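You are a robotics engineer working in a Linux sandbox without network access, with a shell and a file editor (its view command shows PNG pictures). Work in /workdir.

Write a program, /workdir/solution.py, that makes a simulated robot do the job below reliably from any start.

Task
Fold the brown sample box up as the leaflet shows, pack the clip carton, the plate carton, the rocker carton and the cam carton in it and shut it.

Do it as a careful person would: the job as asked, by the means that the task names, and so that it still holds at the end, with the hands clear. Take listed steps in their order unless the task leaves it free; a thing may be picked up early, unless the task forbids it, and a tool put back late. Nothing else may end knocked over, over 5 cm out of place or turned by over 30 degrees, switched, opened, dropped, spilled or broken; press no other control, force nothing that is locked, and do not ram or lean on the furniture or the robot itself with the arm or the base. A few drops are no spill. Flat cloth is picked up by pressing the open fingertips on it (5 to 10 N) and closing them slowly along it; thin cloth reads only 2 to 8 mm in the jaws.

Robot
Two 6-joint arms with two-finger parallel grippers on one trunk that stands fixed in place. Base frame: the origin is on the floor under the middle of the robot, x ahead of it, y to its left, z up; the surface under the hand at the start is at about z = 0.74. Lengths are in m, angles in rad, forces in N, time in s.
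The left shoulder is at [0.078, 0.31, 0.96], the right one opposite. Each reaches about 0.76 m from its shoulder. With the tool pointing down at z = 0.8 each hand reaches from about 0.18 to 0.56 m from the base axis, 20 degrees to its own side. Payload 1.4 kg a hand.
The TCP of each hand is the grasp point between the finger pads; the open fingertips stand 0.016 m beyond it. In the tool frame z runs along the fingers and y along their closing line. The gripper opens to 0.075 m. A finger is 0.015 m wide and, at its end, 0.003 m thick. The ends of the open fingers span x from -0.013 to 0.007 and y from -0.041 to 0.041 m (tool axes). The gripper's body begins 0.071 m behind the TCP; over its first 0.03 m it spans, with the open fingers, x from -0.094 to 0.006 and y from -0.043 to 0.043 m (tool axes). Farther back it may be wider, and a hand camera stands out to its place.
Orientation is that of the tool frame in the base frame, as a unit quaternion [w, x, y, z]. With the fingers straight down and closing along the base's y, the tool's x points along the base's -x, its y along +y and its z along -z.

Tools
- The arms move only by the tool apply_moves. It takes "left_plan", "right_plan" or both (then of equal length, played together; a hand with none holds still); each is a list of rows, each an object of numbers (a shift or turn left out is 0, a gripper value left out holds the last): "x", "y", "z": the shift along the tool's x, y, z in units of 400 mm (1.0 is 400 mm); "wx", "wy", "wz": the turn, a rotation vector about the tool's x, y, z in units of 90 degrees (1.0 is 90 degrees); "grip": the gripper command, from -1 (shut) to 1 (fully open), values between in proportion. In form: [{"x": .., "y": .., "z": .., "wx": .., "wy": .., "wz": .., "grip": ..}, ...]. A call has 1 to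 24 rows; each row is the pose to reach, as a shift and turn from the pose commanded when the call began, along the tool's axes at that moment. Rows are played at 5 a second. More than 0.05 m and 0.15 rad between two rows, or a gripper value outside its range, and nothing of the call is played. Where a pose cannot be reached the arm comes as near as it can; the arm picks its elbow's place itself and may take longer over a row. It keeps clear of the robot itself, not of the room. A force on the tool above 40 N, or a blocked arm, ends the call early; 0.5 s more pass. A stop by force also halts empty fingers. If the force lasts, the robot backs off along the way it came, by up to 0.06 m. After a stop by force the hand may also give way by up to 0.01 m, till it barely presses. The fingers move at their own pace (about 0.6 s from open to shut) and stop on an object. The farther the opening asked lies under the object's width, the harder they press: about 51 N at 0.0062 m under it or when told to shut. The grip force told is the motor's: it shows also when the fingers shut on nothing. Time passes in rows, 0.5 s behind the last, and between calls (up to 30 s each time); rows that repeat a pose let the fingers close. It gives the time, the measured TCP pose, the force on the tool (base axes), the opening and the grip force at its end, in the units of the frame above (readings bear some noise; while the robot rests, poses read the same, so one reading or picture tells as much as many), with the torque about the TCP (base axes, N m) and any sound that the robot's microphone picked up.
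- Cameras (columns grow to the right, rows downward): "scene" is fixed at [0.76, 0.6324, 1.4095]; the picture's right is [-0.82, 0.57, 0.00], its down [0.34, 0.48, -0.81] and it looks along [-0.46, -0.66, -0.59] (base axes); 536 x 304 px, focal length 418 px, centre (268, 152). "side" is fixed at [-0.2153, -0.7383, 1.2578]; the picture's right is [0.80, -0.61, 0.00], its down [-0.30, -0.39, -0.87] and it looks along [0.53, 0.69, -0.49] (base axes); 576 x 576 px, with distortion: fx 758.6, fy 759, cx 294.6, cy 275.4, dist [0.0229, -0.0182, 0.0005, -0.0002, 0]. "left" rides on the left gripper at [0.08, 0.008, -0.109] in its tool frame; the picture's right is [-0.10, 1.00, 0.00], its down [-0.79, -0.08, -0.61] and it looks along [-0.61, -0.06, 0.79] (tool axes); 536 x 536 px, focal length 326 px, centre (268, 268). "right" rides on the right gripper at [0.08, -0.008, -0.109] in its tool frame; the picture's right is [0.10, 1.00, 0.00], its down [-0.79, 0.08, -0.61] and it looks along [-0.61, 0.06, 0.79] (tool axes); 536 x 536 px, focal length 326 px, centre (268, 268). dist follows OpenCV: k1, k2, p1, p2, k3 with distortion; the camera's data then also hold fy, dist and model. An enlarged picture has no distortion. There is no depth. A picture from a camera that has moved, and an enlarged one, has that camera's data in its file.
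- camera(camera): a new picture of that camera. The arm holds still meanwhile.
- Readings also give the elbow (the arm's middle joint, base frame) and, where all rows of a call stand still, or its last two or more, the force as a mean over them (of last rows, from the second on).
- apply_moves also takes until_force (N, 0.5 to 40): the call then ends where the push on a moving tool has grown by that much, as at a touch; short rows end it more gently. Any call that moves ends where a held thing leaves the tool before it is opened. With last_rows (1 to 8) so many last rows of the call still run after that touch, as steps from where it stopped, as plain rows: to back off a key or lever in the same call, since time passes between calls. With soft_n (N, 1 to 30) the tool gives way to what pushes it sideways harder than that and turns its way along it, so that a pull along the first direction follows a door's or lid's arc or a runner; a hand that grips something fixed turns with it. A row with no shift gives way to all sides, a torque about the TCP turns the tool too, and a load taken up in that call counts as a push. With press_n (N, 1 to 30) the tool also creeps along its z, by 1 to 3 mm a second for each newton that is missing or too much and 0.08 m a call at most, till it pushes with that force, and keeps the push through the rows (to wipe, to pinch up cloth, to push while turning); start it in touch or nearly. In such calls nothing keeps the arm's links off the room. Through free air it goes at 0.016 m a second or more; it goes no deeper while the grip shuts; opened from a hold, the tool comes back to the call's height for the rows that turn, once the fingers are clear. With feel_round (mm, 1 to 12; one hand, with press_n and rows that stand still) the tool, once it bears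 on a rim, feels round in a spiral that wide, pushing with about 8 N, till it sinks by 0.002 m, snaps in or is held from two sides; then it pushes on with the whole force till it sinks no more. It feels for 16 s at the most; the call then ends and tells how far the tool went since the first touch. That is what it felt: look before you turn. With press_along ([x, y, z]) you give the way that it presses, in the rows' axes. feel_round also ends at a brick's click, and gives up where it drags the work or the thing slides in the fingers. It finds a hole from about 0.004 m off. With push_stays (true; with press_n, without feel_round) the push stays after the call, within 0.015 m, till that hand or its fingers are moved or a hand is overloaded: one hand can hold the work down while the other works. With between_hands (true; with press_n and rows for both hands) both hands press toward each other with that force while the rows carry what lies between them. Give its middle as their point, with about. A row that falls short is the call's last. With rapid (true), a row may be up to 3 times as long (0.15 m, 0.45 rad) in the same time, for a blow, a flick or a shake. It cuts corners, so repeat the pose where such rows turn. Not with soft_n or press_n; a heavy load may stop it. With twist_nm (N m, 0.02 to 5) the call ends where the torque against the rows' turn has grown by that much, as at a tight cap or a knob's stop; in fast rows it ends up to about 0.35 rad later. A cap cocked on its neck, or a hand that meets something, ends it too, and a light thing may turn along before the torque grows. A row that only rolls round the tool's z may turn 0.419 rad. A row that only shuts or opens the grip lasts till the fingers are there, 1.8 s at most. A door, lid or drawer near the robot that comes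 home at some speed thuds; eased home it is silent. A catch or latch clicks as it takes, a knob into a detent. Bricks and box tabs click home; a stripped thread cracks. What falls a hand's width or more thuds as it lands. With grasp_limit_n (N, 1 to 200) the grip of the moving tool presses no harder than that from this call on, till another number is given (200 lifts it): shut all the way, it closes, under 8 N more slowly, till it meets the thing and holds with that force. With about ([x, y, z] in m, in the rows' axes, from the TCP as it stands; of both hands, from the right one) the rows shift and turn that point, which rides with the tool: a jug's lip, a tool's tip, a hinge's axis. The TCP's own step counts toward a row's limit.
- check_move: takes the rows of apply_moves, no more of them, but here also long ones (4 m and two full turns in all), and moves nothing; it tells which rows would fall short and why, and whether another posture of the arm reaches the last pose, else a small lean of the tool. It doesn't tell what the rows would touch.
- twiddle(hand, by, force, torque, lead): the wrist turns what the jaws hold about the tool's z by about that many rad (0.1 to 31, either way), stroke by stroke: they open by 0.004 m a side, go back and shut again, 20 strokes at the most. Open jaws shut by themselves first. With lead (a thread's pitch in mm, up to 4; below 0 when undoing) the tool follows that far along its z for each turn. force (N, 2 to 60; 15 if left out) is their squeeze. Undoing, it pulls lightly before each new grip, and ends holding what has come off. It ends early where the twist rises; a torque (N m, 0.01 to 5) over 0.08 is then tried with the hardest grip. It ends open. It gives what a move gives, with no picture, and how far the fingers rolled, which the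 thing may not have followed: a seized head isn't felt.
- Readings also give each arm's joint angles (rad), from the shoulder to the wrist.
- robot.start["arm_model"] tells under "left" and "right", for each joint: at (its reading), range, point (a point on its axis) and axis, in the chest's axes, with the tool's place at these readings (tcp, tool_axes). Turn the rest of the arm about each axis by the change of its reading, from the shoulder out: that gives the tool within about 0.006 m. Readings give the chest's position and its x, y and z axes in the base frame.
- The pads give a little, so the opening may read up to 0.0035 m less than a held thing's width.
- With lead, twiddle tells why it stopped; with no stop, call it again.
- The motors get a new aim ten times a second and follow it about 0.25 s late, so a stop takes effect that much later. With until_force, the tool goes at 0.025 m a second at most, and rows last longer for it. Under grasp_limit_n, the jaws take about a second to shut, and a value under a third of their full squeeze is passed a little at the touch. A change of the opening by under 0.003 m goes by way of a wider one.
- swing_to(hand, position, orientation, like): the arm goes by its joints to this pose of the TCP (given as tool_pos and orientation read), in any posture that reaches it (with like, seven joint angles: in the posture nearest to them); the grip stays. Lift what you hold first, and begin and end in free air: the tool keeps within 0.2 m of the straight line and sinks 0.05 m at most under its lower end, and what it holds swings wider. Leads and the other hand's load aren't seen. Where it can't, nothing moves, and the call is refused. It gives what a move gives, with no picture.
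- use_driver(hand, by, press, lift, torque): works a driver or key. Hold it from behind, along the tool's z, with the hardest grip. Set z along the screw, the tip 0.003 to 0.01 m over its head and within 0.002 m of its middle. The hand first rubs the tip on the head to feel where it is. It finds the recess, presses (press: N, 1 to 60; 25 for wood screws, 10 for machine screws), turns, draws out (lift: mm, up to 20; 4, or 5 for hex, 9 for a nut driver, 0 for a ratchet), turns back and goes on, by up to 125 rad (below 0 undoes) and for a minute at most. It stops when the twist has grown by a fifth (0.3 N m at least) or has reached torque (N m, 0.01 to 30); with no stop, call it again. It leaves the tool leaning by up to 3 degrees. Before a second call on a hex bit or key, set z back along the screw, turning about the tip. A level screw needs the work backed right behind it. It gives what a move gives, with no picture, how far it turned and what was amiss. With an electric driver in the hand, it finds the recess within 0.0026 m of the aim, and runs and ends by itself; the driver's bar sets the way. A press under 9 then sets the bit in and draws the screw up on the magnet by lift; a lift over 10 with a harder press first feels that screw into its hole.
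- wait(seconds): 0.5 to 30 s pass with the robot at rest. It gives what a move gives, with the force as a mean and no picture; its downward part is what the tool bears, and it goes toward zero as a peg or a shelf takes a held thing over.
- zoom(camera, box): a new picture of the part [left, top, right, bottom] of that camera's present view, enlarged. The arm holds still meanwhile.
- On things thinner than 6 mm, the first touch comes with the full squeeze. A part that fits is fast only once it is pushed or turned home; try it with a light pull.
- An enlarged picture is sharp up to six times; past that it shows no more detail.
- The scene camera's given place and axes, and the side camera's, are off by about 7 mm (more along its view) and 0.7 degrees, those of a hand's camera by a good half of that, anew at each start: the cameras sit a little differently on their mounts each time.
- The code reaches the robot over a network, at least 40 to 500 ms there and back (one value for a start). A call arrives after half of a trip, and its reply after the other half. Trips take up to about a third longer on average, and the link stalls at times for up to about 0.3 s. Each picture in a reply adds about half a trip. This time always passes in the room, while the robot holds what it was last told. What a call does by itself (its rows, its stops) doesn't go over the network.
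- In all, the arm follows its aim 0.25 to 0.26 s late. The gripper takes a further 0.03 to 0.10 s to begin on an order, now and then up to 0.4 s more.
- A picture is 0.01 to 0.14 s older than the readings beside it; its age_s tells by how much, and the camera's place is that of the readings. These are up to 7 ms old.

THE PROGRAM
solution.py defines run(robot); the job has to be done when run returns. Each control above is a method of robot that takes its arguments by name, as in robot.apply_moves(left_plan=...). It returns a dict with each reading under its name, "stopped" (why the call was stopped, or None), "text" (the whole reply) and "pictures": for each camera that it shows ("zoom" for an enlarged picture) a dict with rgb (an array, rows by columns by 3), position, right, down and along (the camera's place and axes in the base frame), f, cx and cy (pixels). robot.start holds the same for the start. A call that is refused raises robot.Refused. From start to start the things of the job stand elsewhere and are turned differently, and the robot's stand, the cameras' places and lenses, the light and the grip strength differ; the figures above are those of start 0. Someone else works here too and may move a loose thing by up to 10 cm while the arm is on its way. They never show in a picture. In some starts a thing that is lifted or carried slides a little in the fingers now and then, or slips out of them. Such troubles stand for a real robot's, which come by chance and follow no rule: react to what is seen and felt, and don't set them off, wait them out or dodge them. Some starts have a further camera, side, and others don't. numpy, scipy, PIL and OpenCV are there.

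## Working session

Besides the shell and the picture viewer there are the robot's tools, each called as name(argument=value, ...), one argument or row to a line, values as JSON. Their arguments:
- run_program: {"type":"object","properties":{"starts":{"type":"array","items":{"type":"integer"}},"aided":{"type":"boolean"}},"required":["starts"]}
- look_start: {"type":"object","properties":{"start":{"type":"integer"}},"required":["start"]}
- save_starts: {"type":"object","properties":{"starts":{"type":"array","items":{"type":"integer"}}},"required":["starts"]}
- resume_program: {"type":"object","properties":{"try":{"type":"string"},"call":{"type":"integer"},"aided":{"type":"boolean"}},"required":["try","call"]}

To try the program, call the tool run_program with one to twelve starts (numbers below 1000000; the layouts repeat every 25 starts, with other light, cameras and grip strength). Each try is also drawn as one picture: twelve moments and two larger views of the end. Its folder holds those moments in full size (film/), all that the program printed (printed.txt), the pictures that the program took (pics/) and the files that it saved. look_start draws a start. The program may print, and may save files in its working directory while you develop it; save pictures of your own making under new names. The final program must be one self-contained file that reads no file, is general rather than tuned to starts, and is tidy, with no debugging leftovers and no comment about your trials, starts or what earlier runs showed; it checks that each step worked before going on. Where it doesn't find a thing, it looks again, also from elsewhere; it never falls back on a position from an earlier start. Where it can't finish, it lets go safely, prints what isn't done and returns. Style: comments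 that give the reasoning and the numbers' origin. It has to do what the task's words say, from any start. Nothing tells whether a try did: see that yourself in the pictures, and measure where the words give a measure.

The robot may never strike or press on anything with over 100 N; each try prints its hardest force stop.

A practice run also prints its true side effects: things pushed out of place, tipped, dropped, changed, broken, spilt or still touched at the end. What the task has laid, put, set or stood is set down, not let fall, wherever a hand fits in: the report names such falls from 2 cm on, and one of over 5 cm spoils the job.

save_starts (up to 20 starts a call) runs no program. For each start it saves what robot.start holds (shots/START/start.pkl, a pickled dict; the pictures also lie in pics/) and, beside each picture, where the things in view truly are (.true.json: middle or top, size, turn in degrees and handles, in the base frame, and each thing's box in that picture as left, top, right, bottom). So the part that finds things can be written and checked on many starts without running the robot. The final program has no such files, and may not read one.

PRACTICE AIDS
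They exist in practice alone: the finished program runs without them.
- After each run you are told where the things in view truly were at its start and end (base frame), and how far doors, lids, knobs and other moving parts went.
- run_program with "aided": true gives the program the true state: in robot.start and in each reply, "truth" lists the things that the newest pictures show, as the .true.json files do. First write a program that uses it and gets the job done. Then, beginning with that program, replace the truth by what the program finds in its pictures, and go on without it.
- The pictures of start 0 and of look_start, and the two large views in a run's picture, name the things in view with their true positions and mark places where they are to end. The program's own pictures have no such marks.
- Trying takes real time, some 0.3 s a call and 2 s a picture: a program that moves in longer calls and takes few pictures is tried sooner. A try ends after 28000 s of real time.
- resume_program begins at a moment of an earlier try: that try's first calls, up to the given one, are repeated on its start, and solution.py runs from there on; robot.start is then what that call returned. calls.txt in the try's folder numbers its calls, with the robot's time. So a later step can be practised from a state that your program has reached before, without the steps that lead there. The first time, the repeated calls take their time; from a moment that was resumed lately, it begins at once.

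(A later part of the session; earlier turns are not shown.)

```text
truly, at the end (base frame, m): brown sample box middle [0.364, 0.064, 0.741], turned -161.0 degrees; clip carton middle [0.693, 0.122, 0.75], turned -35.0 degrees; brown sample box inside top [0.364, 0.063, 0.743], turned -161.0 degrees; plate carton middle [0.384, 0.095, 0.753], turned 19.0 degrees; rocker carton middle [0.402, 0.044, 0.753], turned -162.0 degrees; cam carton middle [0.343, 0.023, 0.753], turned 19.0 degrees; leaflet middle [0.534, -0.307, 0.873], turned -134.0 degrees; brown sample box lid flap middle [0.444, -0.173, 0.83], turned to 68.7 degrees (shut 90.0, open 0.0); brown sample box right lid wing middle [0.353, -0.13, 0.803], turned to 90.7 degrees (shut 90.0, open 0.0); brown sample box wall top middle [0.34, 0.134, 0.786], turned to 93.3 degrees (shut 90.0, open 0.0); brown sample box left front ear middle [0.386, 0.149, 0.764], turned to 89.6 degrees (shut 90.0, open 0.0); brown sample box front wall middle [0.339, 0.137, 0.764], turned to 89.4 degrees (shut 90.0, open 0.0); brown sample box inner wall middle [0.341, 0.13, 0.764], turned to 85.8 degrees (shut 90.0, open 0.0); brown sample box right front ear middle [0.295, 0.118, 0.764], turned to 89.6 degrees (shut 90.0, open 0.0); brown sample box lid middle [0.423, -0.111, 0.786], turned to -1.0 degrees (shut 90.0, open 0.0); brown sample box left side middle [0.436, 0.089, 0.764], turned to 89.5 degrees (shut 90.0, open 0.0)
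truly, parts that move: brown sample box right side turns from 90 (shut) to 0 (open) degrees: 0 at the start, 0 to 115.2 on the way, 89.7 at the end; brown sample box back wall turns from 90 (shut) to 0 (open) degrees: -0 at the start, -0.2 to 22.9 on the way, 22.9 at the end; brown sample box right back ear turns from 90 (shut) to 0 (open) degrees: 0 at the start, -0.3 to 172 on the way, 92.3 at the end; brown sample box front wall turns from 90 (shut) to 0 (open) degrees: -0 at the start, -0.2 to 91.6 on the way, 89.4 at the end; brown sample box left side turns from 90 (shut) to 0 (open) degrees: 0 at the start, 0 to 110.9 on the way, 89.5 at the end; brown sample box right front ear turns from 90 (shut) to 0 (open) degrees: -0 at the start, -0.2 to 169.2 on the way, 89.6 at the end; brown sample box left back ear turns from 90 (shut) to 0 (open) degrees: 0 at the start, -0.2 to 172 on the way, 93.6 at the end; brown sample box wall top turns from 90 (shut) to 0 (open) degrees: -0 at the start, -0.1 to 94.5 on the way, 93.3 at the end
Setback at the left side: stopped in row 17 (right hand): the force on the tool passed its limit at 40 N (the readings are from after the stop); the commanded pose is now the measured one
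Setback at the left lid wing: stopped in row 3 (right hand): the force on the tool passed its limit at 40 N (the readings are from after the stop); the commanded pose is now the measured one
Setback at the clip carton: the clip carton is gone
Setback at the clip carton: the clip carton is gone
Not done: the clip carton is not packed; the lid is not folded home

start 440: the program ran to its end; ended at 2336 s after 1160 calls; force stops 0; side effects: none; picture: runs/081_start440/film.png
truly, at the start (base frame, m): brown sample box middle [0.287, -0.12, 0.741], turned 123.0 degrees; clip carton middle [0.455, 0.035, 0.75], turned 109.0 degrees; brown sample box inside top [0.286, -0.12, 0.743], turned 123.0 degrees; plate carton middle [0.548, 0.073, 0.75], turned 143.0 degrees; rocker carton middle [0.631, 0.092, 0.75], turned -37.0 degrees; cam carton middle [0.56, -0.068, 0.75], turned 140.0 degrees; brown sample box left side middle [0.342, -0.202, 0.741], turned to 0.0 degrees (shut 90.0, open 0.0); brown sample box left back ear middle [0.259, -0.256, 0.741], turned to 0.0 degrees (shut 90.0, open 0.0); brown sample box right front ear middle [0.318, 0.019, 0.741], turned to -0.0 degrees (shut 90.0, open 0.0); leaflet middle [0.498, -0.332, 0.873], turned -135.0 degrees; brown sample box left front ear middle [0.427, -0.147, 0.741], turned to -0.0 degrees (shut 90.0, open 0.0); brown sample box back wall middle [0.204, -0.174, 0.741], turned to -0.0 degrees (shut 90.0, open 0.0); brown sample box front wall middle [0.371, -0.065, 0.741], turned to -0.0 degrees (shut 90.0, open 0.0); brown sample box right side middle [0.233, -0.037, 0.741], turned to 0.0 degrees (shut 90.0, open 0.0); brown sample box wall top middle [0.392, -0.051, 0.741],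 turned to -0.0 degrees (shut 90.0, open 0.0); brown sample box inner wall middle [0.414, -0.037, 0.741], turned to 0.0 degrees (shut 90.0, open 0.0)
truly, at the end (base frame, m): brown sample box middle [0.37, -0.061, 0.741], turned 162.0 degrees; clip carton middle [0.399, -0.104, 0.753], turned 163.0 degrees; brown sample box inside top [0.369, -0.062, 0.743], turned 162.0 degrees; plate carton middle [0.345, -0.025, 0.753], turned 162.0 degrees; rocker carton middle [0.41, -0.05, 0.753], turned -18.0 degrees; cam carton middle [0.33, -0.08, 0.753], turned 161.0 degrees; leaflet middle [0.512, -0.333, 0.873], turned -133.0 degrees; brown sample box left back ear middle [0.396, -0.146, 0.764], turned to 90.3 degrees (shut 90.0, open 0.0); brown sample box back wall middle [0.346, -0.134, 0.764], turned to 87.9 degrees (shut 90.0, open 0.0); brown sample box right back ear middle [0.298, -0.114, 0.764], turned to 90.3 degrees (shut 90.0, open 0.0); brown sample box lid middle [0.368, -0.067, 0.785], turned to 93.5 degrees (shut 90.0, open 0.0); brown sample box left lid wing middle [0.437, -0.087, 0.768], turned to 89.7 degrees (shut 90.0, open 0.0); brown sample box left side middle [0.443, -0.084, 0.764], turned to 89.4 degrees (shut 90.0, open 0.0); cap nut middle [0.612, 0.308, 0.748], turned -135.0 degrees; brown sample box right lid wing middle [0.3, -0.042, 0.768], turned to 89.9 degrees (shut 90.0, open 0.0); brown sample box right side middle [0.297, -0.037, 0.764], turned to 89.4 degrees (shut 90.0, open 0.0)
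truly, parts that move: brown sample box left side turns from 90 (shut) to 0 (open) degrees: 0 at the start, 0 to 104.5 on the way, 89.4 at the end; brown sample box left back ear turns from 90 (shut) to 0 (open) degrees: 0 at the start, 0 to 172 on the way, 90.3 at the end; brown sample box right front ear turns from 90 (shut) to 0 (open) degrees: -0 at the start, -0 to 171.4 on the way, 89.6 at the end; brown sample box left front ear turns from 90 (shut) to 0 (open) degrees: -0 at the start, -0.4 to 162.3 on the way, 89.6 at the end; brown sample box back wall turns from 90 (shut) to 0 (open) degrees: -0 at the start, -0.7 to 87.9 on the way, 87.9 at the end; brown sample box front wall turns from 90 (shut) to 0 (open) degrees: -0 at the start, -0.1 to 94.4 on the way, 89.4 at the end; brown sample box right side turns from 90 (shut) to 0 (open) degrees: 0 at the start, 0 to 111.8 on the way, 89.4 at the end; brown sample box wall top turns from 90 (shut) to 0 (open) degrees: -0 at the start, -0.1 to 90.1 on the way, 88.3 at the end
Setback at the left back ear: the box has been moved
The box is folded, packed and shut.

start 441: the program ran to its end; ended at 1734 s after 1081 calls; force stops 1, the hardest at 40 N; side effects: none; picture: runs/081_start441/film.png
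truly, at the start (base frame, m): brown sample box middle [0.306, -0.087, 0.741], turned 120.0 degrees; clip carton middle [0.566, 0.257, 0.75], turned 39.0 degrees; brown sample box inside top [0.305, -0.088, 0.743], turned 120.0 degrees; plate carton middle [0.496, 0.146, 0.75], turned 88.0 degrees; rocker carton middle [0.654, -0.031, 0.75], turned 163.0 degrees; cam carton middle [0.387, 0.129, 0.75], turned 162.0 degrees; brown sample box right front ear middle [0.345, 0.05, 0.741], turned to -0.0 degrees (shut 90.0, open 0.0); brown sample box back wall middle [0.221, -0.137, 0.741], turned to -0.0 degrees (shut 90.0, open 0.0); brown sample box right side middle [0.256, -0.001, 0.741], turned to 0.0 degrees (shut 90.0, open 0.0); brown sample box right back ear middle [0.171, -0.051, 0.741], turned to 0.0 degrees (shut 90.0, open 0.0); brown sample box left side middle [0.356, -0.173, 0.741], turned to 0.0 degrees (shut 90.0, open 0.0); brown sample box left back ear middle [0.271, -0.222, 0.741], turned to 0.0 degrees (shut 90.0, open 0.0); brown sample box front wall middle [0.392, -0.037, 0.741], turned to -0.0 degrees (shut 90.0, open 0.0); brown sample box inner wall middle [0.437, -0.011, 0.741], turned to 0.0 degrees (shut 90.0, open 0.0); brown sample box lid middle [0.139, -0.184, 0.741], turned to 0.0 degrees (shut 90.0, open 0.0); brown sample box wall top middle [0.415, -0.024, 0.741], turned to -0.0 degrees (shut 90.0, open 0.0)
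truly, at the end (base frame, m): brown sample box middle [0.38, 0.063, 0.741], turned -173.0 degrees; clip carton middle [0.407, 0.094, 0.753], turned 6.0 degrees; brown sample box inside top [0.38, 0.062, 0.743], turned -173.0 degrees; plate carton middle [0.347, 0.028, 0.753], turned -173.0 degrees; rocker carton middle [0.341, 0.085, 0.753], turned -174.0 degrees; cam carton middle [0.421, 0.034, 0.753], turned -174.0 degrees; leaflet middle [0.471, -0.311, 0.873], turned -129.0 degrees; brown sample box wall top middle [0.371, 0.136, 0.787], turned to 89.6 degrees (shut 90.0, open 0.0); brown sample box front wall middle [0.371, 0.14, 0.764], turned to 89.3 degrees (shut 90.0, open 0.0); brown sample box right front ear middle [0.323, 0.13, 0.764], turned to 89.6 degrees (shut 90.0, open 0.0); brown sample box inner wall middle [0.372, 0.132, 0.764], turned to 89.5 degrees (shut 90.0, open 0.0); brown sample box lid flap middle [0.372, 0.128, 0.765], turned to 85.7 degrees (shut 90.0, open 0.0); brown sample box left front ear middle [0.419, 0.142, 0.764], turned to 89.6 degrees (shut 90.0, open 0.0); brown sample box lid middle [0.381, 0.056, 0.785], turned to 93.9 degrees (shut 90.0, open 0.0); cap nut middle [0.612, 0.308, 0.748], turned -135.0 degrees; brown sample box right side middle [0.304, 0.054, 0.764], turned to 89.5 degrees (shut 90.0, open 0.0)
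truly, parts that move: brown sample box right front ear turns from 90 (shut) to 0 (open) degrees: -0 at the start, -2.1 to 172 on the way, 89.6 at the end; brown sample box back wall turns from 90 (shut) to 0 (open) degrees: -0 at the start, -0.4 to 22.6 on the way, 22.6 at the end; brown sample box right side turns from 90 (shut) to 0 (open) degrees: 0 at the start, 0 to 116.1 on the way, 89.5 at the end; brown sample box right back ear turns from 90 (shut) to 0 (open) degrees: 0 at the start, -1.8 to 172 on the way, 90.1 at the end; brown sample box left side turns from 90 (shut) to 0 (open) degrees: 0 at the start, 0 to 103.6 on the way, 89.5 at the end; brown sample box left back ear turns from 90 (shut) to 0 (open) degrees: 0 at the start, 0 to 172 on the way, 90.1 at the end; brown sample box front wall turns from 90 (shut) to 0 (open) degrees: -0 at the start, -0.2 to 92.8 on the way, 89.3 at the end; brown sample box inner wall turns from 90 (shut) to 0 (open) degrees: 0 at the start, 0 to 119.1 on the way, 89.5 at the end
Setback at the right lid wing: stopped in row 1 (right hand): the force on the tool passed its limit at 40 N (the readings are from after the stop); the commanded pose is now the measured one
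Setback at the plate carton: the fingers did not get to their place (down)
The box is folded, packed and shut.

start 442: the program ran to its end; ended at 1645 s after 1076 calls; force stops 0; side effects: none; picture: runs/081_start442/film.png
truly, at the start (base frame, m): brown sample box middle [0.362, -0.13, 0.741], turned 109.0 degrees; clip carton middle [0.672, -0.092, 0.75], turned 47.0 degrees; brown sample box inside top [0.36, -0.131, 0.743], turned 109.0 degrees; plate carton middle [0.589, -0.076, 0.75], turned 131.0 degrees; rocker carton middle [0.701, 0.075, 0.75], turned -40.0 degrees; cam carton middle [0.6, 0.084, 0.75], turned 87.0 degrees; brown sample box left side middle [0.394, -0.224, 0.741], turned to -0.0 degrees (shut 90.0, open 0.0); brown sample box back wall middle [0.268, -0.162, 0.741], turned to -0.0 degrees (shut 90.0, open 0.0); brown sample box left back ear middle [0.3, -0.255, 0.741], turned to 0.0 degrees (shut 90.0, open 0.0); brown sample box front wall middle [0.456, -0.098, 0.741], turned to -0.0 degrees (shut 90.0, open 0.0); brown sample box left front ear middle [0.49, -0.191, 0.741], turned to -0.0 degrees (shut 90.0, open 0.0); brown sample box right side middle [0.33, -0.036, 0.741], turned to -0.0 degrees (shut 90.0, open 0.0); brown sample box wall top middle [0.481, -0.09, 0.741], turned to -0.0 degrees (shut 90.0, open 0.0); brown sample box right front ear middle [0.427, -0.004, 0.741], turned to -0.0 degrees (shut 90.0, open 0.0); brown sample box right back ear middle [0.237, -0.068, 0.741], turned to 0.0 degrees (shut 90.0, open 0.0); brown sample box lid middle [0.179, -0.192, 0.741], turned to -0.0 degrees (shut 90.0, open 0.0)
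truly, at the end (base frame, m): brown sample box middle [0.38, -0.053, 0.741], turned -169.0 degrees; clip carton middle [0.412, -0.089, 0.753], turned 13.0 degrees; brown sample box inside top [0.38, -0.055, 0.743], turned -169.0 degrees; plate carton middle [0.352, -0.089, 0.753], turned -168.0 degrees; rocker carton middle [0.342, -0.033, 0.753], turned 11.0 degrees; cam carton middle [0.399, -0.015, 0.753], turned 16.0 degrees; leaflet middle [0.478, -0.453, 0.873], turned -145.0 degrees; brown sample box right back ear middle [0.344, -0.135, 0.764], turned to 89.4 degrees (shut 90.0, open 0.0); brown sample box back wall middle [0.395, -0.129, 0.764], turned to 87.3 degrees (shut 90.0, open 0.0); brown sample box left back ear middle [0.444, -0.115, 0.764], turned to 89.4 degrees (shut 90.0, open 0.0); brown sample box right lid wing middle [0.31, -0.071, 0.768], turned to 91.2 degrees (shut 90.0, open 0.0); brown sample box right side middle [0.304, -0.068, 0.764], turned to 89.6 degrees (shut 90.0, open 0.0); brown sample box lid middle [0.381, -0.06, 0.785], turned to 93.8 degrees (shut 90.0, open 0.0); brown sample box wall top middle [0.365, 0.019, 0.786], turned to 92.3 degrees (shut 90.0, open 0.0); brown sample box front wall middle [0.364, 0.022, 0.764], turned to 89.4 degrees (shut 90.0, open 0.0); brown sample box left front ear middle [0.412, 0.029, 0.764], turned to 89.6 degrees (shut 90.0, open 0.0)
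truly, parts that move: brown sample box left side turns from 90 (shut) to 0 (open) degrees: -0 at the start, -0 to 104.4 on the way, 89.5 at the end; brown sample box back wall turns from 90 (shut) to 0 (open) degrees: -0 at the start, -0.2 to 87.3 on the way, 87.3 at the end; brown sample box left back ear turns from 90 (shut) to 0 (open) degrees: 0 at the start, 0 to 172 on the way, 89.4 at the end; brown sample box front wall turns from 90 (shut) to 0 (open) degrees: -0 at the start, -0.2 to 92.9 on the way, 89.4 at the end; brown sample box left front ear turns from 90 (shut) to 0 (open) degrees: -0 at the start, -0 to 169.4 on the way, 89.6 at the end; brown sample box right side turns from 90 (shut) to 0 (open) degrees: -0 at the start, -0 to 104.1 on the way, 89.6 at the end; brown sample box wall top turns from 90 (shut) to 0 (open) degrees: -0 at the start, -0.1 to 92.4 on the way, 92.3 at the end; brown sample box right front ear turns from 90 (shut) to 0 (open) degrees: -0 at the start, -0 to 167.1 on the way, 89.6 at the end
Setback at the clip carton: the fingers did not get to their place (down)
Setback at the cam carton: the fingers did not get to their place (down)
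The box is folded, packed and shut.

start 443: the program ran to its end; ended at 2104 s after 1239 calls; force stops 1, the hardest at 40 N; side effects: none; picture: runs/081_start443/film.png
truly, at the start (base frame, m): brown sample box middle [0.269, -0.16, 0.741], turned 107.0 degrees; clip carton middle [0.497, 0.141, 0.75], turned -170.0 degrees; brown sample box inside top [0.268, -0.16, 0.743], turned 107.0 degrees; plate carton middle [0.576, 0.069, 0.75], turned 51.0 degrees; rocker carton middle [0.381, 0.095, 0.75], turned -169.0 degrees; cam carton middle [0.457, -0.018, 0.75], turned 41.0 degrees; brown sample box front wall middle [0.364, -0.131, 0.741], turned to -0.0 degrees (shut 90.0, open 0.0); brown sample box wall top middle [0.389, -0.123, 0.741], turned to 0.0 degrees (shut 90.0, open 0.0); brown sample box left front ear middle [0.395, -0.225, 0.741], turned to -0.0 degrees (shut 90.0, open 0.0); leaflet middle [0.488, -0.309, 0.873], turned -137.0 degrees; brown sample box inner wall middle [0.413, -0.116, 0.741], turned to 0.0 degrees (shut 90.0, open 0.0); brown sample box left side middle [0.298, -0.255, 0.741], turned to 0.0 degrees (shut 90.0, open 0.0); brown sample box right front ear middle [0.338, -0.035, 0.741], turned to -0.0 degrees (shut 90.0, open 0.0); brown sample box right side middle [0.24, -0.065, 0.741], turned to 0.0 degrees (shut 90.0, open 0.0); brown sample box back wall middle [0.174, -0.188, 0.741], turned to -0.0 degrees (shut 90.0, open 0.0); brown sample box left back ear middle [0.203, -0.283, 0.741], turned to 0.0 degrees (shut 90.0, open 0.0)
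truly, at the end (base frame, m): brown sample box middle [0.321, -0.031, 0.741], turned 171.0 degrees; clip carton middle [0.362, -0.011, 0.753], turned 171.0 degrees; brown sample box inside top [0.321, -0.032, 0.743], turned 171.0 degrees; plate carton middle [0.286, -0.058, 0.753], turned -10.0 degrees; rocker carton middle [0.35, -0.07, 0.753], turned 171.0 degrees; cam carton middle [0.294, -0.003, 0.753], turned 172.0 degrees; leaflet middle [0.507, -0.3, 0.873], turned -136.0 degrees; brown sample box left back ear middle [0.36, -0.111, 0.764], turned to 89.4 degrees (shut 90.0, open 0.0); brown sample box back wall middle [0.309, -0.107, 0.764], turned to 87.3 degrees (shut 90.0, open 0.0); brown sample box right back ear middle [0.259, -0.095, 0.764], turned to 89.4 degrees (shut 90.0, open 0.0); cap nut middle [0.612, 0.308, 0.748], turned -135.0 degrees; brown sample box lid middle [0.32, -0.038, 0.784], turned to 94.7 degrees (shut 90.0, open 0.0); brown sample box wall top middle [0.333, 0.042, 0.787], turned to 89.1 degrees (shut 90.0, open 0.0); brown sample box left lid wing middle [0.391, -0.047, 0.767], turned to 90.0 degrees (shut 90.0, open 0.0); brown sample box right front ear middle [0.285, 0.049, 0.764], turned to 89.6 degrees (shut 90.0, open 0.0); brown sample box front wall middle [0.333, 0.045, 0.764], turned to 89.3 degrees (shut 90.0, open 0.0)
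truly, parts that move: brown sample box front wall turns from 90 (shut) to 0 (open) degrees: -0 at the start, -0.2 to 91.8 on the way, 89.3 at the end; brown sample box wall top turns from 90 (shut) to 0 (open) degrees: 0 at the start, 0 to 90.9 on the way, 89.1 at the end; brown sample box left front ear turns from 90 (shut) to 0 (open) degrees: -0 at the start, -2.8 to 167.8 on the way, 89.6 at the end; brown sample box inner wall turns from 90 (shut) to 0 (open) degrees: 0 at the start, 0 to 122.7 on the way, 90 at the end; brown sample box left side turns from 90 (shut) to 0 (open) degrees: 0 at the start, 0 to 110.3 on the way, 89.5 at the end; brown sample box right front ear turns from 90 (shut) to 0 (open) degrees: -0 at the start, -0.6 to 171.4 on the way, 89.6 at the end; brown sample box right side turns from 90 (shut) to 0 (open) degrees: 0 at the start, 0 to 110.5 on the way, 89.5 at the end; brown sample box back wall turns from 90 (shut) to 0 (open) degrees: -0 at the start, -0.3 to 87.3 on the way, 87.3 at the end
Setback: the views of the blank disagree; it may have been moved
Setback at the cam carton: stopped (right hand): the force on the tool passed its limit at 40 N (the readings are from after the stop); the commanded pose is now the measured one
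Setback at the cam carton: no clear way for the right arm
Setback at the cam carton: no clear way for the right arm
The box is folded, packed and shut.

start 444: the program ran to its end; ended at 1724 s after 1137 calls; force stops 4, the hardest at 40 N; side effects: none; picture: runs/081_start444/film.png
truly, at the start (base frame, m): brown sample box middle [0.29, -0.101, 0.741], turned 121.0 degrees; clip carton middle [0.6, 0.234, 0.75], turned 161.0 degrees; brown sample box inside top [0.289, -0.102, 0.743], turned 121.0 degrees; plate carton middle [0.503, 0.085, 0.75], turned 7.0 degrees; rocker carton middle [0.567, 0.145, 0.75], turned 55.0 degrees; cam carton middle [0.437, 0.171, 0.75], turned 115.0 degrees; brown sample box back wall middle [0.205, -0.152, 0.741], turned to -0.0 degrees (shut 90.0, open 0.0); brown sample box right side middle [0.24, -0.016, 0.741], turned to 0.0 degrees (shut 90.0, open 0.0); brown sample box right back ear middle [0.155, -0.066, 0.741], turned to 0.0 degrees (shut 90.0, open 0.0); brown sample box left side middle [0.341, -0.186, 0.741], turned to 0.0 degrees (shut 90.0, open 0.0); brown sample box front wall middle [0.376, -0.051, 0.741], turned to -0.0 degrees (shut 90.0, open 0.0); brown sample box left back ear middle [0.256, -0.236, 0.741], turned to 0.0 degrees (shut 90.0, open 0.0); brown sample box right front ear middle [0.328, 0.036, 0.741], turned to -0.0 degrees (shut 90.0, open 0.0); brown sample box wall top middle [0.398, -0.037, 0.741], turned to -0.0 degrees (shut 90.0, open 0.0); brown sample box lid middle [0.124, -0.199, 0.741], turned to 0.0 degrees (shut 90.0, open 0.0); brown sample box left front ear middle [0.428, -0.135, 0.741], turned to -0.0 degrees (shut 90.0, open 0.0)
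truly, at the end (base frame, m): brown sample box middle [0.36, 0.005, 0.741], turned 178.0 degrees; clip carton middle [0.401, 0.027, 0.753], turned 177.0 degrees; brown sample box inside top [0.359, 0.003, 0.743], turned 178.0 degrees; plate carton middle [0.322, -0.029, 0.753], turned -2.0 degrees; rocker carton middle [0.384, -0.037, 0.753], turned -6.0 degrees; cam carton middle [0.328, 0.028, 0.753], turned -3.0 degrees; leaflet middle [0.471, -0.345, 0.873], turned -138.0 degrees; brown sample box wall top middle [0.363, 0.079, 0.786], turned to 92.9 degrees (shut 90.0, open 0.0); brown sample box right front ear middle [0.315, 0.08, 0.764], turned to 89.6 degrees (shut 90.0, open 0.0); brown sample box front wall middle [0.363, 0.082, 0.764], turned to 89.4 degrees (shut 90.0, open 0.0); brown sample box inner wall middle [0.362, 0.075, 0.764], turned to 86.2 degrees (shut 90.0, open 0.0); brown sample box back wall middle [0.356, -0.072, 0.764], turned to 87.8 degrees (shut 90.0, open 0.0); brown sample box lid flap middle [0.362, 0.07, 0.763], turned to 85.2 degrees (shut 90.0, open 0.0); brown sample box left front ear middle [0.41, 0.076, 0.764], turned to 89.6 degrees (shut 90.0, open 0.0); brown sample box right back ear middle [0.305, -0.066, 0.764], turned to 89.4 degrees (shut 90.0, open 0.0); cap nut middle [0.612, 0.308, 0.748], turned -135.0 degrees
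truly, parts that move: brown sample box back wall turns from 90 (shut) to 0 (open) degrees: -0 at the start, -0.7 to 87.8 on the way, 87.8 at the end; brown sample box right side turns from 90 (shut) to 0 (open) degrees: 0 at the start, 0 to 113.4 on the way, 89.5 at the end; brown sample box right back ear turns from 90 (shut) to 0 (open) degrees: 0 at the start, 0 to 172 on the way, 89.4 at the end; brown sample box left side turns from 90 (shut) to 0 (open) degrees: 0 at the start, 0 to 118 on the way, 90.8 at the end; brown sample box front wall turns from 90 (shut) to 0 (open) degrees: -0 at the start, -0.2 to 92.9 on the way, 89.4 at the end; brown sample box left back ear turns from 90 (shut) to 0 (open) degrees: 0 at the start, 0 to 172 on the way, 89.5 at the end; brown sample box right front ear turns from 90 (shut) to 0 (open) degrees: -0 at the start, -0 to 167.7 on the way, 89.6 at the end; brown sample box wall top turns from 90 (shut) to 0 (open) degrees: -0 at the start, -0.1 to 97 on the way, 92.9 at the end
Setback at the left side: stopped in row 6 (right hand): the force on the tool passed its limit at 40 N (the readings are from after the stop); the commanded pose is now the measured one
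Setback at the right lid wing: stopped in row 4 (right hand): the force on the tool passed its limit at 40 N (the readings are from after the stop); the commanded pose is now the measured one
Setback at the right lid wing: stopped in row 4 (right hand): the force on the tool passed its limit at 40 N (the readings are from after the stop); the commanded pose is now the measured one
Setback at the right lid wing: stopped in row 4 (right hand): the force on the tool passed its limit at 40 N (the readings are from after the stop); the commanded pose is now the measured one
Setback at the clip carton: the fingers did not get to their place (down)
The box is folded, packed and shut.

start 445: the program ran to its end; ended at 1872 s after 1182 calls; force stops 2, the hardest at 40 N; side effects: none; picture: runs/081_start445/film.png
truly, at the start (base frame, m): brown sample box middle [0.289, -0.036, 0.741], turned 135.0 degrees; clip carton middle [0.666, 0.061, 0.75], turned -11.0 degrees; brown sample box inside top [0.288, -0.037, 0.743], turned 135.0 degrees; plate carton middle [0.533, 0.108, 0.75], turned -151.0 degrees; rocker carton middle [0.631, 0.185, 0.75], turned 161.0 degrees; cam carton middle [0.449, 0.168, 0.75], turned 164.0 degrees; brown sample box left side middle [0.359, -0.106, 0.741], turned to 0.0 degrees (shut 90.0, open 0.0); brown sample box left back ear middle [0.289, -0.175, 0.741], turned to 0.0 degrees (shut 90.0, open 0.0); brown sample box back wall middle [0.219, -0.106, 0.741], turned to -0.0 degrees (shut 90.0, open 0.0); brown sample box right front ear middle [0.292, 0.106, 0.741], turned to -0.0 degrees (shut 90.0, open 0.0); brown sample box left front ear middle [0.431, -0.034, 0.741], turned to -0.0 degrees (shut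 90.0, open 0.0); brown sample box front wall middle [0.36, 0.035, 0.741], turned to -0.0 degrees (shut 90.0, open 0.0); brown sample box inner wall middle [0.396, 0.071, 0.741], turned to 0.0 degrees (shut 90.0, open 0.0); brown sample box wall top middle [0.378, 0.053, 0.741], turned to -0.0 degrees (shut 90.0, open 0.0); brown sample box right side middle [0.219, 0.035, 0.741], turned to -0.0 degrees (shut 90.0, open 0.0); brown sample box right back ear middle [0.15, -0.035, 0.741], turned to 0.0 degrees (shut 90.0, open 0.0)
truly, at the end (base frame, m): brown sample box middle [0.321, 0.006, 0.741], turned 178.0 degrees; clip carton middle [0.288, -0.026, 0.753], turned -3.0 degrees; brown sample box inside top [0.321, 0.004, 0.743], turned 178.0 degrees; plate carton middle [0.288, 0.029, 0.753], turned -2.0 degrees; rocker carton middle [0.35, 0.029, 0.753], turned 177.0 degrees; cam carton middle [0.349, -0.03, 0.753], turned 178.0 degrees; leaflet middle [0.557, -0.264, 0.873], turned -140.0 degrees; brown sample box wall top middle [0.324, 0.079, 0.787], turned to 89.4 degrees (shut 90.0, open 0.0); brown sample box front wall middle [0.324, 0.083, 0.764], turned to 89.3 degrees (shut 90.0, open 0.0); brown sample box right front ear middle [0.276, 0.081, 0.764], turned to 89.6 degrees (shut 90.0, open 0.0); brown sample box inner wall middle [0.324, 0.075, 0.764], turned to 89.7 degrees (shut 90.0, open 0.0); brown sample box left front ear middle [0.371, 0.077, 0.763], turned to 89.6 degrees (shut 90.0, open 0.0); brown sample box lid flap middle [0.323, 0.071, 0.766], turned to 86.0 degrees (shut 90.0, open 0.0); brown sample box back wall middle [0.317, -0.072, 0.764], turned to 87.2 degrees (shut 90.0, open 0.0); brown sample box left back ear middle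 [0.368, -0.07, 0.763], turned to 89.4 degrees (shut 90.0, open 0.0); brown sample box right back ear middle [0.266, -0.066, 0.764], turned to 89.3 degrees (shut 90.0, open 0.0)
truly, parts that move: brown sample box left side turns from 90 (shut) to 0 (open) degrees: 0 at the start, 0 to 108.1 on the way, 91.1 at the end; brown sample box left back ear turns from 90 (shut) to 0 (open) degrees: 0 at the start, 0 to 172 on the way, 89.4 at the end; brown sample box back wall turns from 90 (shut) to 0 (open) degrees: -0 at the start, -0.4 to 87.2 on the way, 87.2 at the end; brown sample box right front ear turns from 90 (shut) to 0 (open) degrees: -0 at the start, -3.8 to 170.7 on the way, 89.6 at the end; brown sample box left front ear turns from 90 (shut) to 0 (open) degrees: -0 at the start, -0 to 160.8 on the way, 89.6 at the end; brown sample box front wall turns from 90 (shut) to 0 (open) degrees: -0 at the start, -0.1 to 91.9 on the way, 89.3 at the end; brown sample box inner wall turns from 90 (shut) to 0 (open) degrees: 0 at the start, -0.1 to 123.1 on the way, 89.7 at the end; brown sample box wall top turns from 90 (shut) to 0 (open) degrees: -0 at the start, -0.1 to 91 on the way, 89.4 at the end
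Setback at the front wall: stopped in row 4 (right hand): the arm was blocked; the commanded pose is now the measured one
Setback at the right lid wing: stopped in row 2 (right hand): the force on the tool passed its limit at 40 N (the readings are from after the stop); the commanded pose is now the measured one
Setback at the left lid wing: stopped in row 2 (right hand): the force on the tool passed its limit at 40 N (the readings are from after the stop); the commanded pose is now the measured one
The box is folded, packed and shut.

start 447: the program ran to its end; ended at 1781 s after 1155 calls; force stops 0; side effects: none; picture: runs/081_start447/film.png
truly, at the start (base frame, m): brown sample box middle [0.259, -0.196, 0.741], turned 143.0 degrees; clip carton middle [0.58, 0.009, 0.75], turned 39.0 degrees; brown sample box inside top [0.258, -0.197, 0.743], turned 143.0 degrees; plate carton middle [0.534, 0.145, 0.75], turned 163.0 degrees; rocker carton middle [0.461, 0.028, 0.75], turned -7.0 degrees; cam carton middle [0.389, 0.122, 0.75], turned 11.0 degrees; leaflet middle [0.476, -0.288, 0.873], turned -131.0 degrees; brown sample box front wall middle [0.318, -0.116, 0.741], turned to -0.0 degrees (shut 90.0, open 0.0); brown sample box wall top middle [0.334, -0.095, 0.741], turned to -0.0 degrees (shut 90.0, open 0.0); brown sample box left side middle [0.339, -0.255, 0.741], turned to 0.0 degrees (shut 90.0, open 0.0); brown sample box left front ear middle [0.399, -0.173, 0.741], turned to -0.0 degrees (shut 90.0, open 0.0); brown sample box inner wall middle [0.349, -0.075, 0.741], turned to 0.0 degrees (shut 90.0, open 0.0); brown sample box right side middle [0.18, -0.137, 0.741], turned to 0.0 degrees (shut 90.0, open 0.0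); brown sample box right front ear middle [0.24, -0.055, 0.741], turned to -0.0 degrees (shut 90.0, open 0.0); brown sample box back wall middle [0.2, -0.275, 0.741], turned to -0.0 degrees (shut 90.0, open 0.0); brown sample box left back ear middle [0.28, -0.334, 0.741], turned to 0.0 degrees (shut 90.0, open 0.0)
truly, at the end (base frame, m): brown sample box middle [0.356, 0.004, 0.741], turned 178.0 degrees; clip carton middle [0.381, -0.028, 0.753], turned 178.0 degrees; brown sample box inside top [0.356, 0.002, 0.743], turned 178.0 degrees; plate carton middle [0.32, -0.027, 0.753], turned 179.0 degrees; rocker carton middle [0.325, 0.029, 0.753], turned -1.0 degrees; cam carton middle [0.392, 0.03, 0.753], turned 2.0 degrees; leaflet middle [0.481, -0.294, 0.873], turned -131.0 degrees; brown sample box wall top middle [0.358, 0.078, 0.787], turned to 89.0 degrees (shut 90.0, open 0.0); cap nut middle [0.576, 0.272, 0.748], turned -135.0 degrees; brown sample box back wall middle [0.353, -0.074, 0.764], turned to 87.3 degrees (shut 90.0, open 0.0); brown sample box front wall middle [0.358, 0.081, 0.764], turned to 89.3 degrees (shut 90.0, open 0.0); brown sample box right front ear middle [0.311, 0.079, 0.763], turned to 89.6 degrees (shut 90.0, open 0.0); brown sample box right back ear middle [0.303, -0.068, 0.763], turned to 89.5 degrees (shut 90.0, open 0.0); brown sample box inner wall middle [0.358, 0.074, 0.764], turned to 90.1 degrees (shut 90.0, open 0.0); brown sample box lid flap middle [0.358, 0.069, 0.765], turned to 85.6 degrees (shut 90.0, open 0.0); brown sample box left back ear middle [0.405, -0.071, 0.764], turned to 89.5 degrees (shut 90.0, open 0.0)
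truly, parts that move: brown sample box front wall turns from 90 (shut) to 0 (open) degrees: -0 at the start, -0.1 to 93.5 on the way, 89.3 at the end; brown sample box wall top turns from 90 (shut) to 0 (open) degrees: -0 at the start, -0.1 to 92.7 on the way, 89 at the end; brown sample box left side turns from 90 (shut) to 0 (open) degrees: 0 at the start, 0 to 109.5 on the way, 89.3 at the end; brown sample box left front ear turns from 90 (shut) to 0 (open) degrees: -0 at the start, -0.4 to 161.8 on the way, 89.6 at the end; brown sample box inner wall turns from 90 (shut) to 0 (open) degrees: 0 at the start, 0 to 112.7 on the way, 90.1 at the end; brown sample box right side turns from 90 (shut) to 0 (open) degrees: 0 at the start, 0 to 111.3 on the way, 91.5 at the end; brown sample box right front ear turns from 90 (shut) to 0 (open) degrees: -0 at the start, -0 to 169.8 on the way, 89.6 at the end; brown sample box back wall turns from 90 (shut) to 0 (open) degrees: -0 at the start, -0.3 to 87.3 on the way, 87.3 at the end
Setback at the plate carton: the fingers did not get to their place (down)
The box is folded, packed and shut.

start 448: the program ran to its end; ended at 1840 s after 1303 calls; force stops 0; side effects: none; picture: runs/081_start448/film.png
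truly, at the start (base frame, m): brown sample box middle [0.364, -0.167, 0.741], turned 155.0 degrees; clip carton middle [0.591, 0.182, 0.75], turned -170.0 degrees; brown sample box inside top [0.363, -0.169, 0.743], turned 155.0 degrees; plate carton middle [0.33, 0.15, 0.75], turned -35.0 degrees; rocker carton middle [0.427, 0.077, 0.75], turned 82.0 degrees; cam carton middle [0.351, 0.243, 0.75], turned -81.0 degrees; brown sample box right side middle [0.274, -0.125, 0.741], turned to 0.0 degrees (shut 90.0, open 0.0); brown sample box right front ear middle [0.318, -0.033, 0.741], turned to -0.0 degrees (shut 90.0, open 0.0); brown sample box front wall middle [0.406, -0.078, 0.741], turned to -0.0 degrees (shut 90.0, open 0.0); brown sample box right back ear middle [0.233, -0.214, 0.741], turned to 0.0 degrees (shut 90.0, open 0.0); brown sample box wall top middle [0.417, -0.054, 0.741], turned to -0.0 degrees (shut 90.0, open 0.0); brown sample box back wall middle [0.322, -0.257, 0.741], turned to -0.0 degrees (shut 90.0, open 0.0); brown sample box inner wall middle [0.428, -0.031, 0.741], turned to 0.0 degrees (shut 90.0, open 0.0); brown sample box left side middle [0.454, -0.21, 0.741], turned to -0.0 degrees (shut 90.0, open 0.0); brown sample box left front ear middle [0.497, -0.118, 0.741], turned to -0.0 degrees (shut 90.0, open 0.0); rocker middle [0.455, 0.353, 0.747], turned -84.0 degrees
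truly, at the end (base frame, m): brown sample box middle [0.357, -0.133, 0.741], turned -167.0 degrees; clip carton middle [0.338, -0.168, 0.753], turned -167.0 degrees; brown sample box inside top [0.358, -0.135, 0.743], turned -167.0 degrees; plate carton middle [0.376, -0.107, 0.753], turned -167.0 degrees; rocker carton middle [0.317, -0.116, 0.753], turned 13.0 degrees; cam carton middle [0.407, -0.159, 0.753], turned -173.0 degrees; brown sample box lid flap middle [0.372, -0.198, 0.924], turned to 61.7 degrees (shut 90.0, open 0.0); brown sample box right lid wing middle [0.304, -0.224, 0.848], turned to 89.4 degrees (shut 90.0, open 0.0); brown sample box lid middle [0.378, -0.225, 0.847], turned to 47.3 degrees (shut 90.0, open 0.0); cap nut middle [0.315, 0.4, 0.748], turned -90.0 degrees; dimmer knob middle [0.38, 0.4, 0.747], turned -90.0 degrees; cap nut middle [0.315, 0.46, 0.748], turned -90.0 degrees; lamp lens middle [0.38, 0.46, 0.746], turned -90.0 degrees; brown sample box left lid wing middle [0.445, -0.192, 0.848], turned to 89.9 degrees (shut 90.0, open 0.0); brown sample box right back ear middle [0.324, -0.217, 0.764], turned to 88.8 degrees (shut 90.0, open 0.0); rocker middle [0.455, 0.353, 0.747], turned -84.0 degrees
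truly, parts that move: brown sample box right side turns from 90 (shut) to 0 (open) degrees: 0 at the start, 0 to 107.3 on the way, 89 at the end; brown sample box right front ear turns from 90 (shut) to 0 (open) degrees: -0 at the start, -0.2 to 158.5 on the way, 89.6 at the end; brown sample box front wall turns from 90 (shut) to 0 (open) degrees: -0 at the start, -0.1 to 91.8 on the way, 89.3 at the end; brown sample box right back ear turns from 90 (shut) to 0 (open) degrees: 0 at the start, -0.2 to 172 on the way, 88.8 at the end; brown sample box wall top turns from 90 (shut) to 0 (open) degrees: -0 at the start, -0.1 to 89.8 on the way, 86.3 at the end; brown sample box back wall turns from 90 (shut) to 0 (open) degrees: -0 at the start, -0.4 to 88.8 on the way, 51.2 at the end; brown sample box inner wall turns from 90 (shut) to 0 (open) degrees: 0 at the start, 0 to 122.5 on the way, 92.8 at the end; brown sample box left side turns from 90 (shut) to 0 (open) degrees: -0 at the start, -0 to 108.2 on the way, 89 at the end
Setback at the cam carton: the fingers did not get to their place (down)
Setback at the plate carton: the fingers did not get to their place (down)
Setback at the cam carton: the fingers did not get to their place (down)
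Not done: the lid is not folded home

start 449: the program ran to its end; ended at 1365 s after 831 calls; force stops 0; side effects: none; picture: runs/081_start449/film.png
truly, at the start (base frame, m): brown sample box middle [0.372, -0.164, 0.741], turned 174.0 degrees; clip carton middle [0.495, 0.19, 0.75], turned 84.0 degrees; brown sample box inside top [0.372, -0.165, 0.743], turned 174.0 degrees; plate carton middle [0.369, 0.141, 0.75], turned -153.0 degrees; rocker carton middle [0.473, 0.052, 0.75], turned -147.0 degrees; cam carton middle [0.272, 0.045, 0.75], turned -78.0 degrees; brown sample box right side middle [0.273, -0.153, 0.741], turned to 0.0 degrees (shut 90.0, open 0.0); brown sample box back wall middle [0.362, -0.262, 0.741], turned to -0.0 degrees (shut 90.0, open 0.0); brown sample box front wall middle [0.383, -0.065, 0.741], turned to -0.0 degrees (shut 90.0, open 0.0); brown sample box left side middle [0.471, -0.174, 0.741], turned to 0.0 degrees (shut 90.0, open 0.0); brown sample box wall top middle [0.385, -0.039, 0.741], turned to -0.0 degrees (shut 90.0, open 0.0); brown sample box right back ear middle [0.263, -0.251, 0.741], turned to 0.0 degrees (shut 90.0, open 0.0); brown sample box right front ear middle [0.284, -0.052, 0.741], turned to -0.0 degrees (shut 90.0, open 0.0); brown sample box left back ear middle [0.46, -0.272, 0.741], turned to 0.0 degrees (shut 90.0, open 0.0); brown sample box left front ear middle [0.481, -0.073, 0.741], turned to -0.0 degrees (shut 90.0, open 0.0); brown sample box inner wall middle [0.388, -0.014, 0.741], turned to 0.0 degrees (shut 90.0, open 0.0)
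truly, at the end (base frame, m): brown sample box middle [0.404, -0.064, 0.741], turned 162.0 degrees; clip carton middle [0.421, -0.101, 0.753], turned -19.0 degrees; brown sample box inside top [0.404, -0.066, 0.743], turned 162.0 degrees; plate carton middle [0.439, -0.047, 0.753], turned 162.0 degrees; rocker carton middle [0.381, -0.031, 0.753], turned -18.0 degrees; cam carton middle [0.363, -0.087, 0.753], turned 162.0 degrees; cap nut middle [0.315, 0.4, 0.748], turned -90.0 degrees; dimmer knob middle [0.38, 0.4, 0.747], turned -90.0 degrees; cap nut middle [0.315, 0.46, 0.748], turned -90.0 degrees; lamp lens middle [0.38, 0.46, 0.746], turned -90.0 degrees; rocker middle [0.455, 0.353, 0.747], turned -84.0 degrees; rocker middle [0.455, 0.409, 0.747], turned -94.0 degrees; rocker middle [0.455, 0.465, 0.747], turned -87.0 degrees; earth bar middle [0.535, 0.425, 0.747], turned -86.0 degrees; brown sample box back wall middle [0.38, -0.138, 0.764], turned to 87.2 degrees (shut 90.0, open 0.0); brown sample box left back ear middle [0.43, -0.15, 0.764], turned to 89.4 degrees (shut 90.0, open 0.0)
truly, parts that move: brown sample box right side turns from 90 (shut) to 0 (open) degrees: 0 at the start, 0 to 114.3 on the way, 89.4 at the end; brown sample box back wall turns from 90 (shut) to 0 (open) degrees: -0 at the start, -0.4 to 87.2 on the way, 87.2 at the end; brown sample box front wall turns from 90 (shut) to 0 (open) degrees: -0 at the start, -0.1 to 93.1 on the way, 89.3 at the end; brown sample box left side turns from 90 (shut) to 0 (open) degrees: 0 at the start, 0 to 117.9 on the way, 89.8 at the end; brown sample box wall top turns from 90 (shut) to 0 (open) degrees: -0 at the start, -0 to 92.4 on the way, 90.4 at the end; brown sample box right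 back ear turns from 90 (shut) to 0 (open) degrees: 0 at the start, 0 to 172 on the way, 89.3 at the end; brown sample box right front ear turns from 90 (shut) to 0 (open) degrees: -0 at the start, -0 to 155.6 on the way, 89.6 at the end; brown sample box left back ear turns from 90 (shut) to 0 (open) degrees: 0 at the start, 0 to 172 on the way, 89.4 at the end
The box is folded, packed and shut.
```

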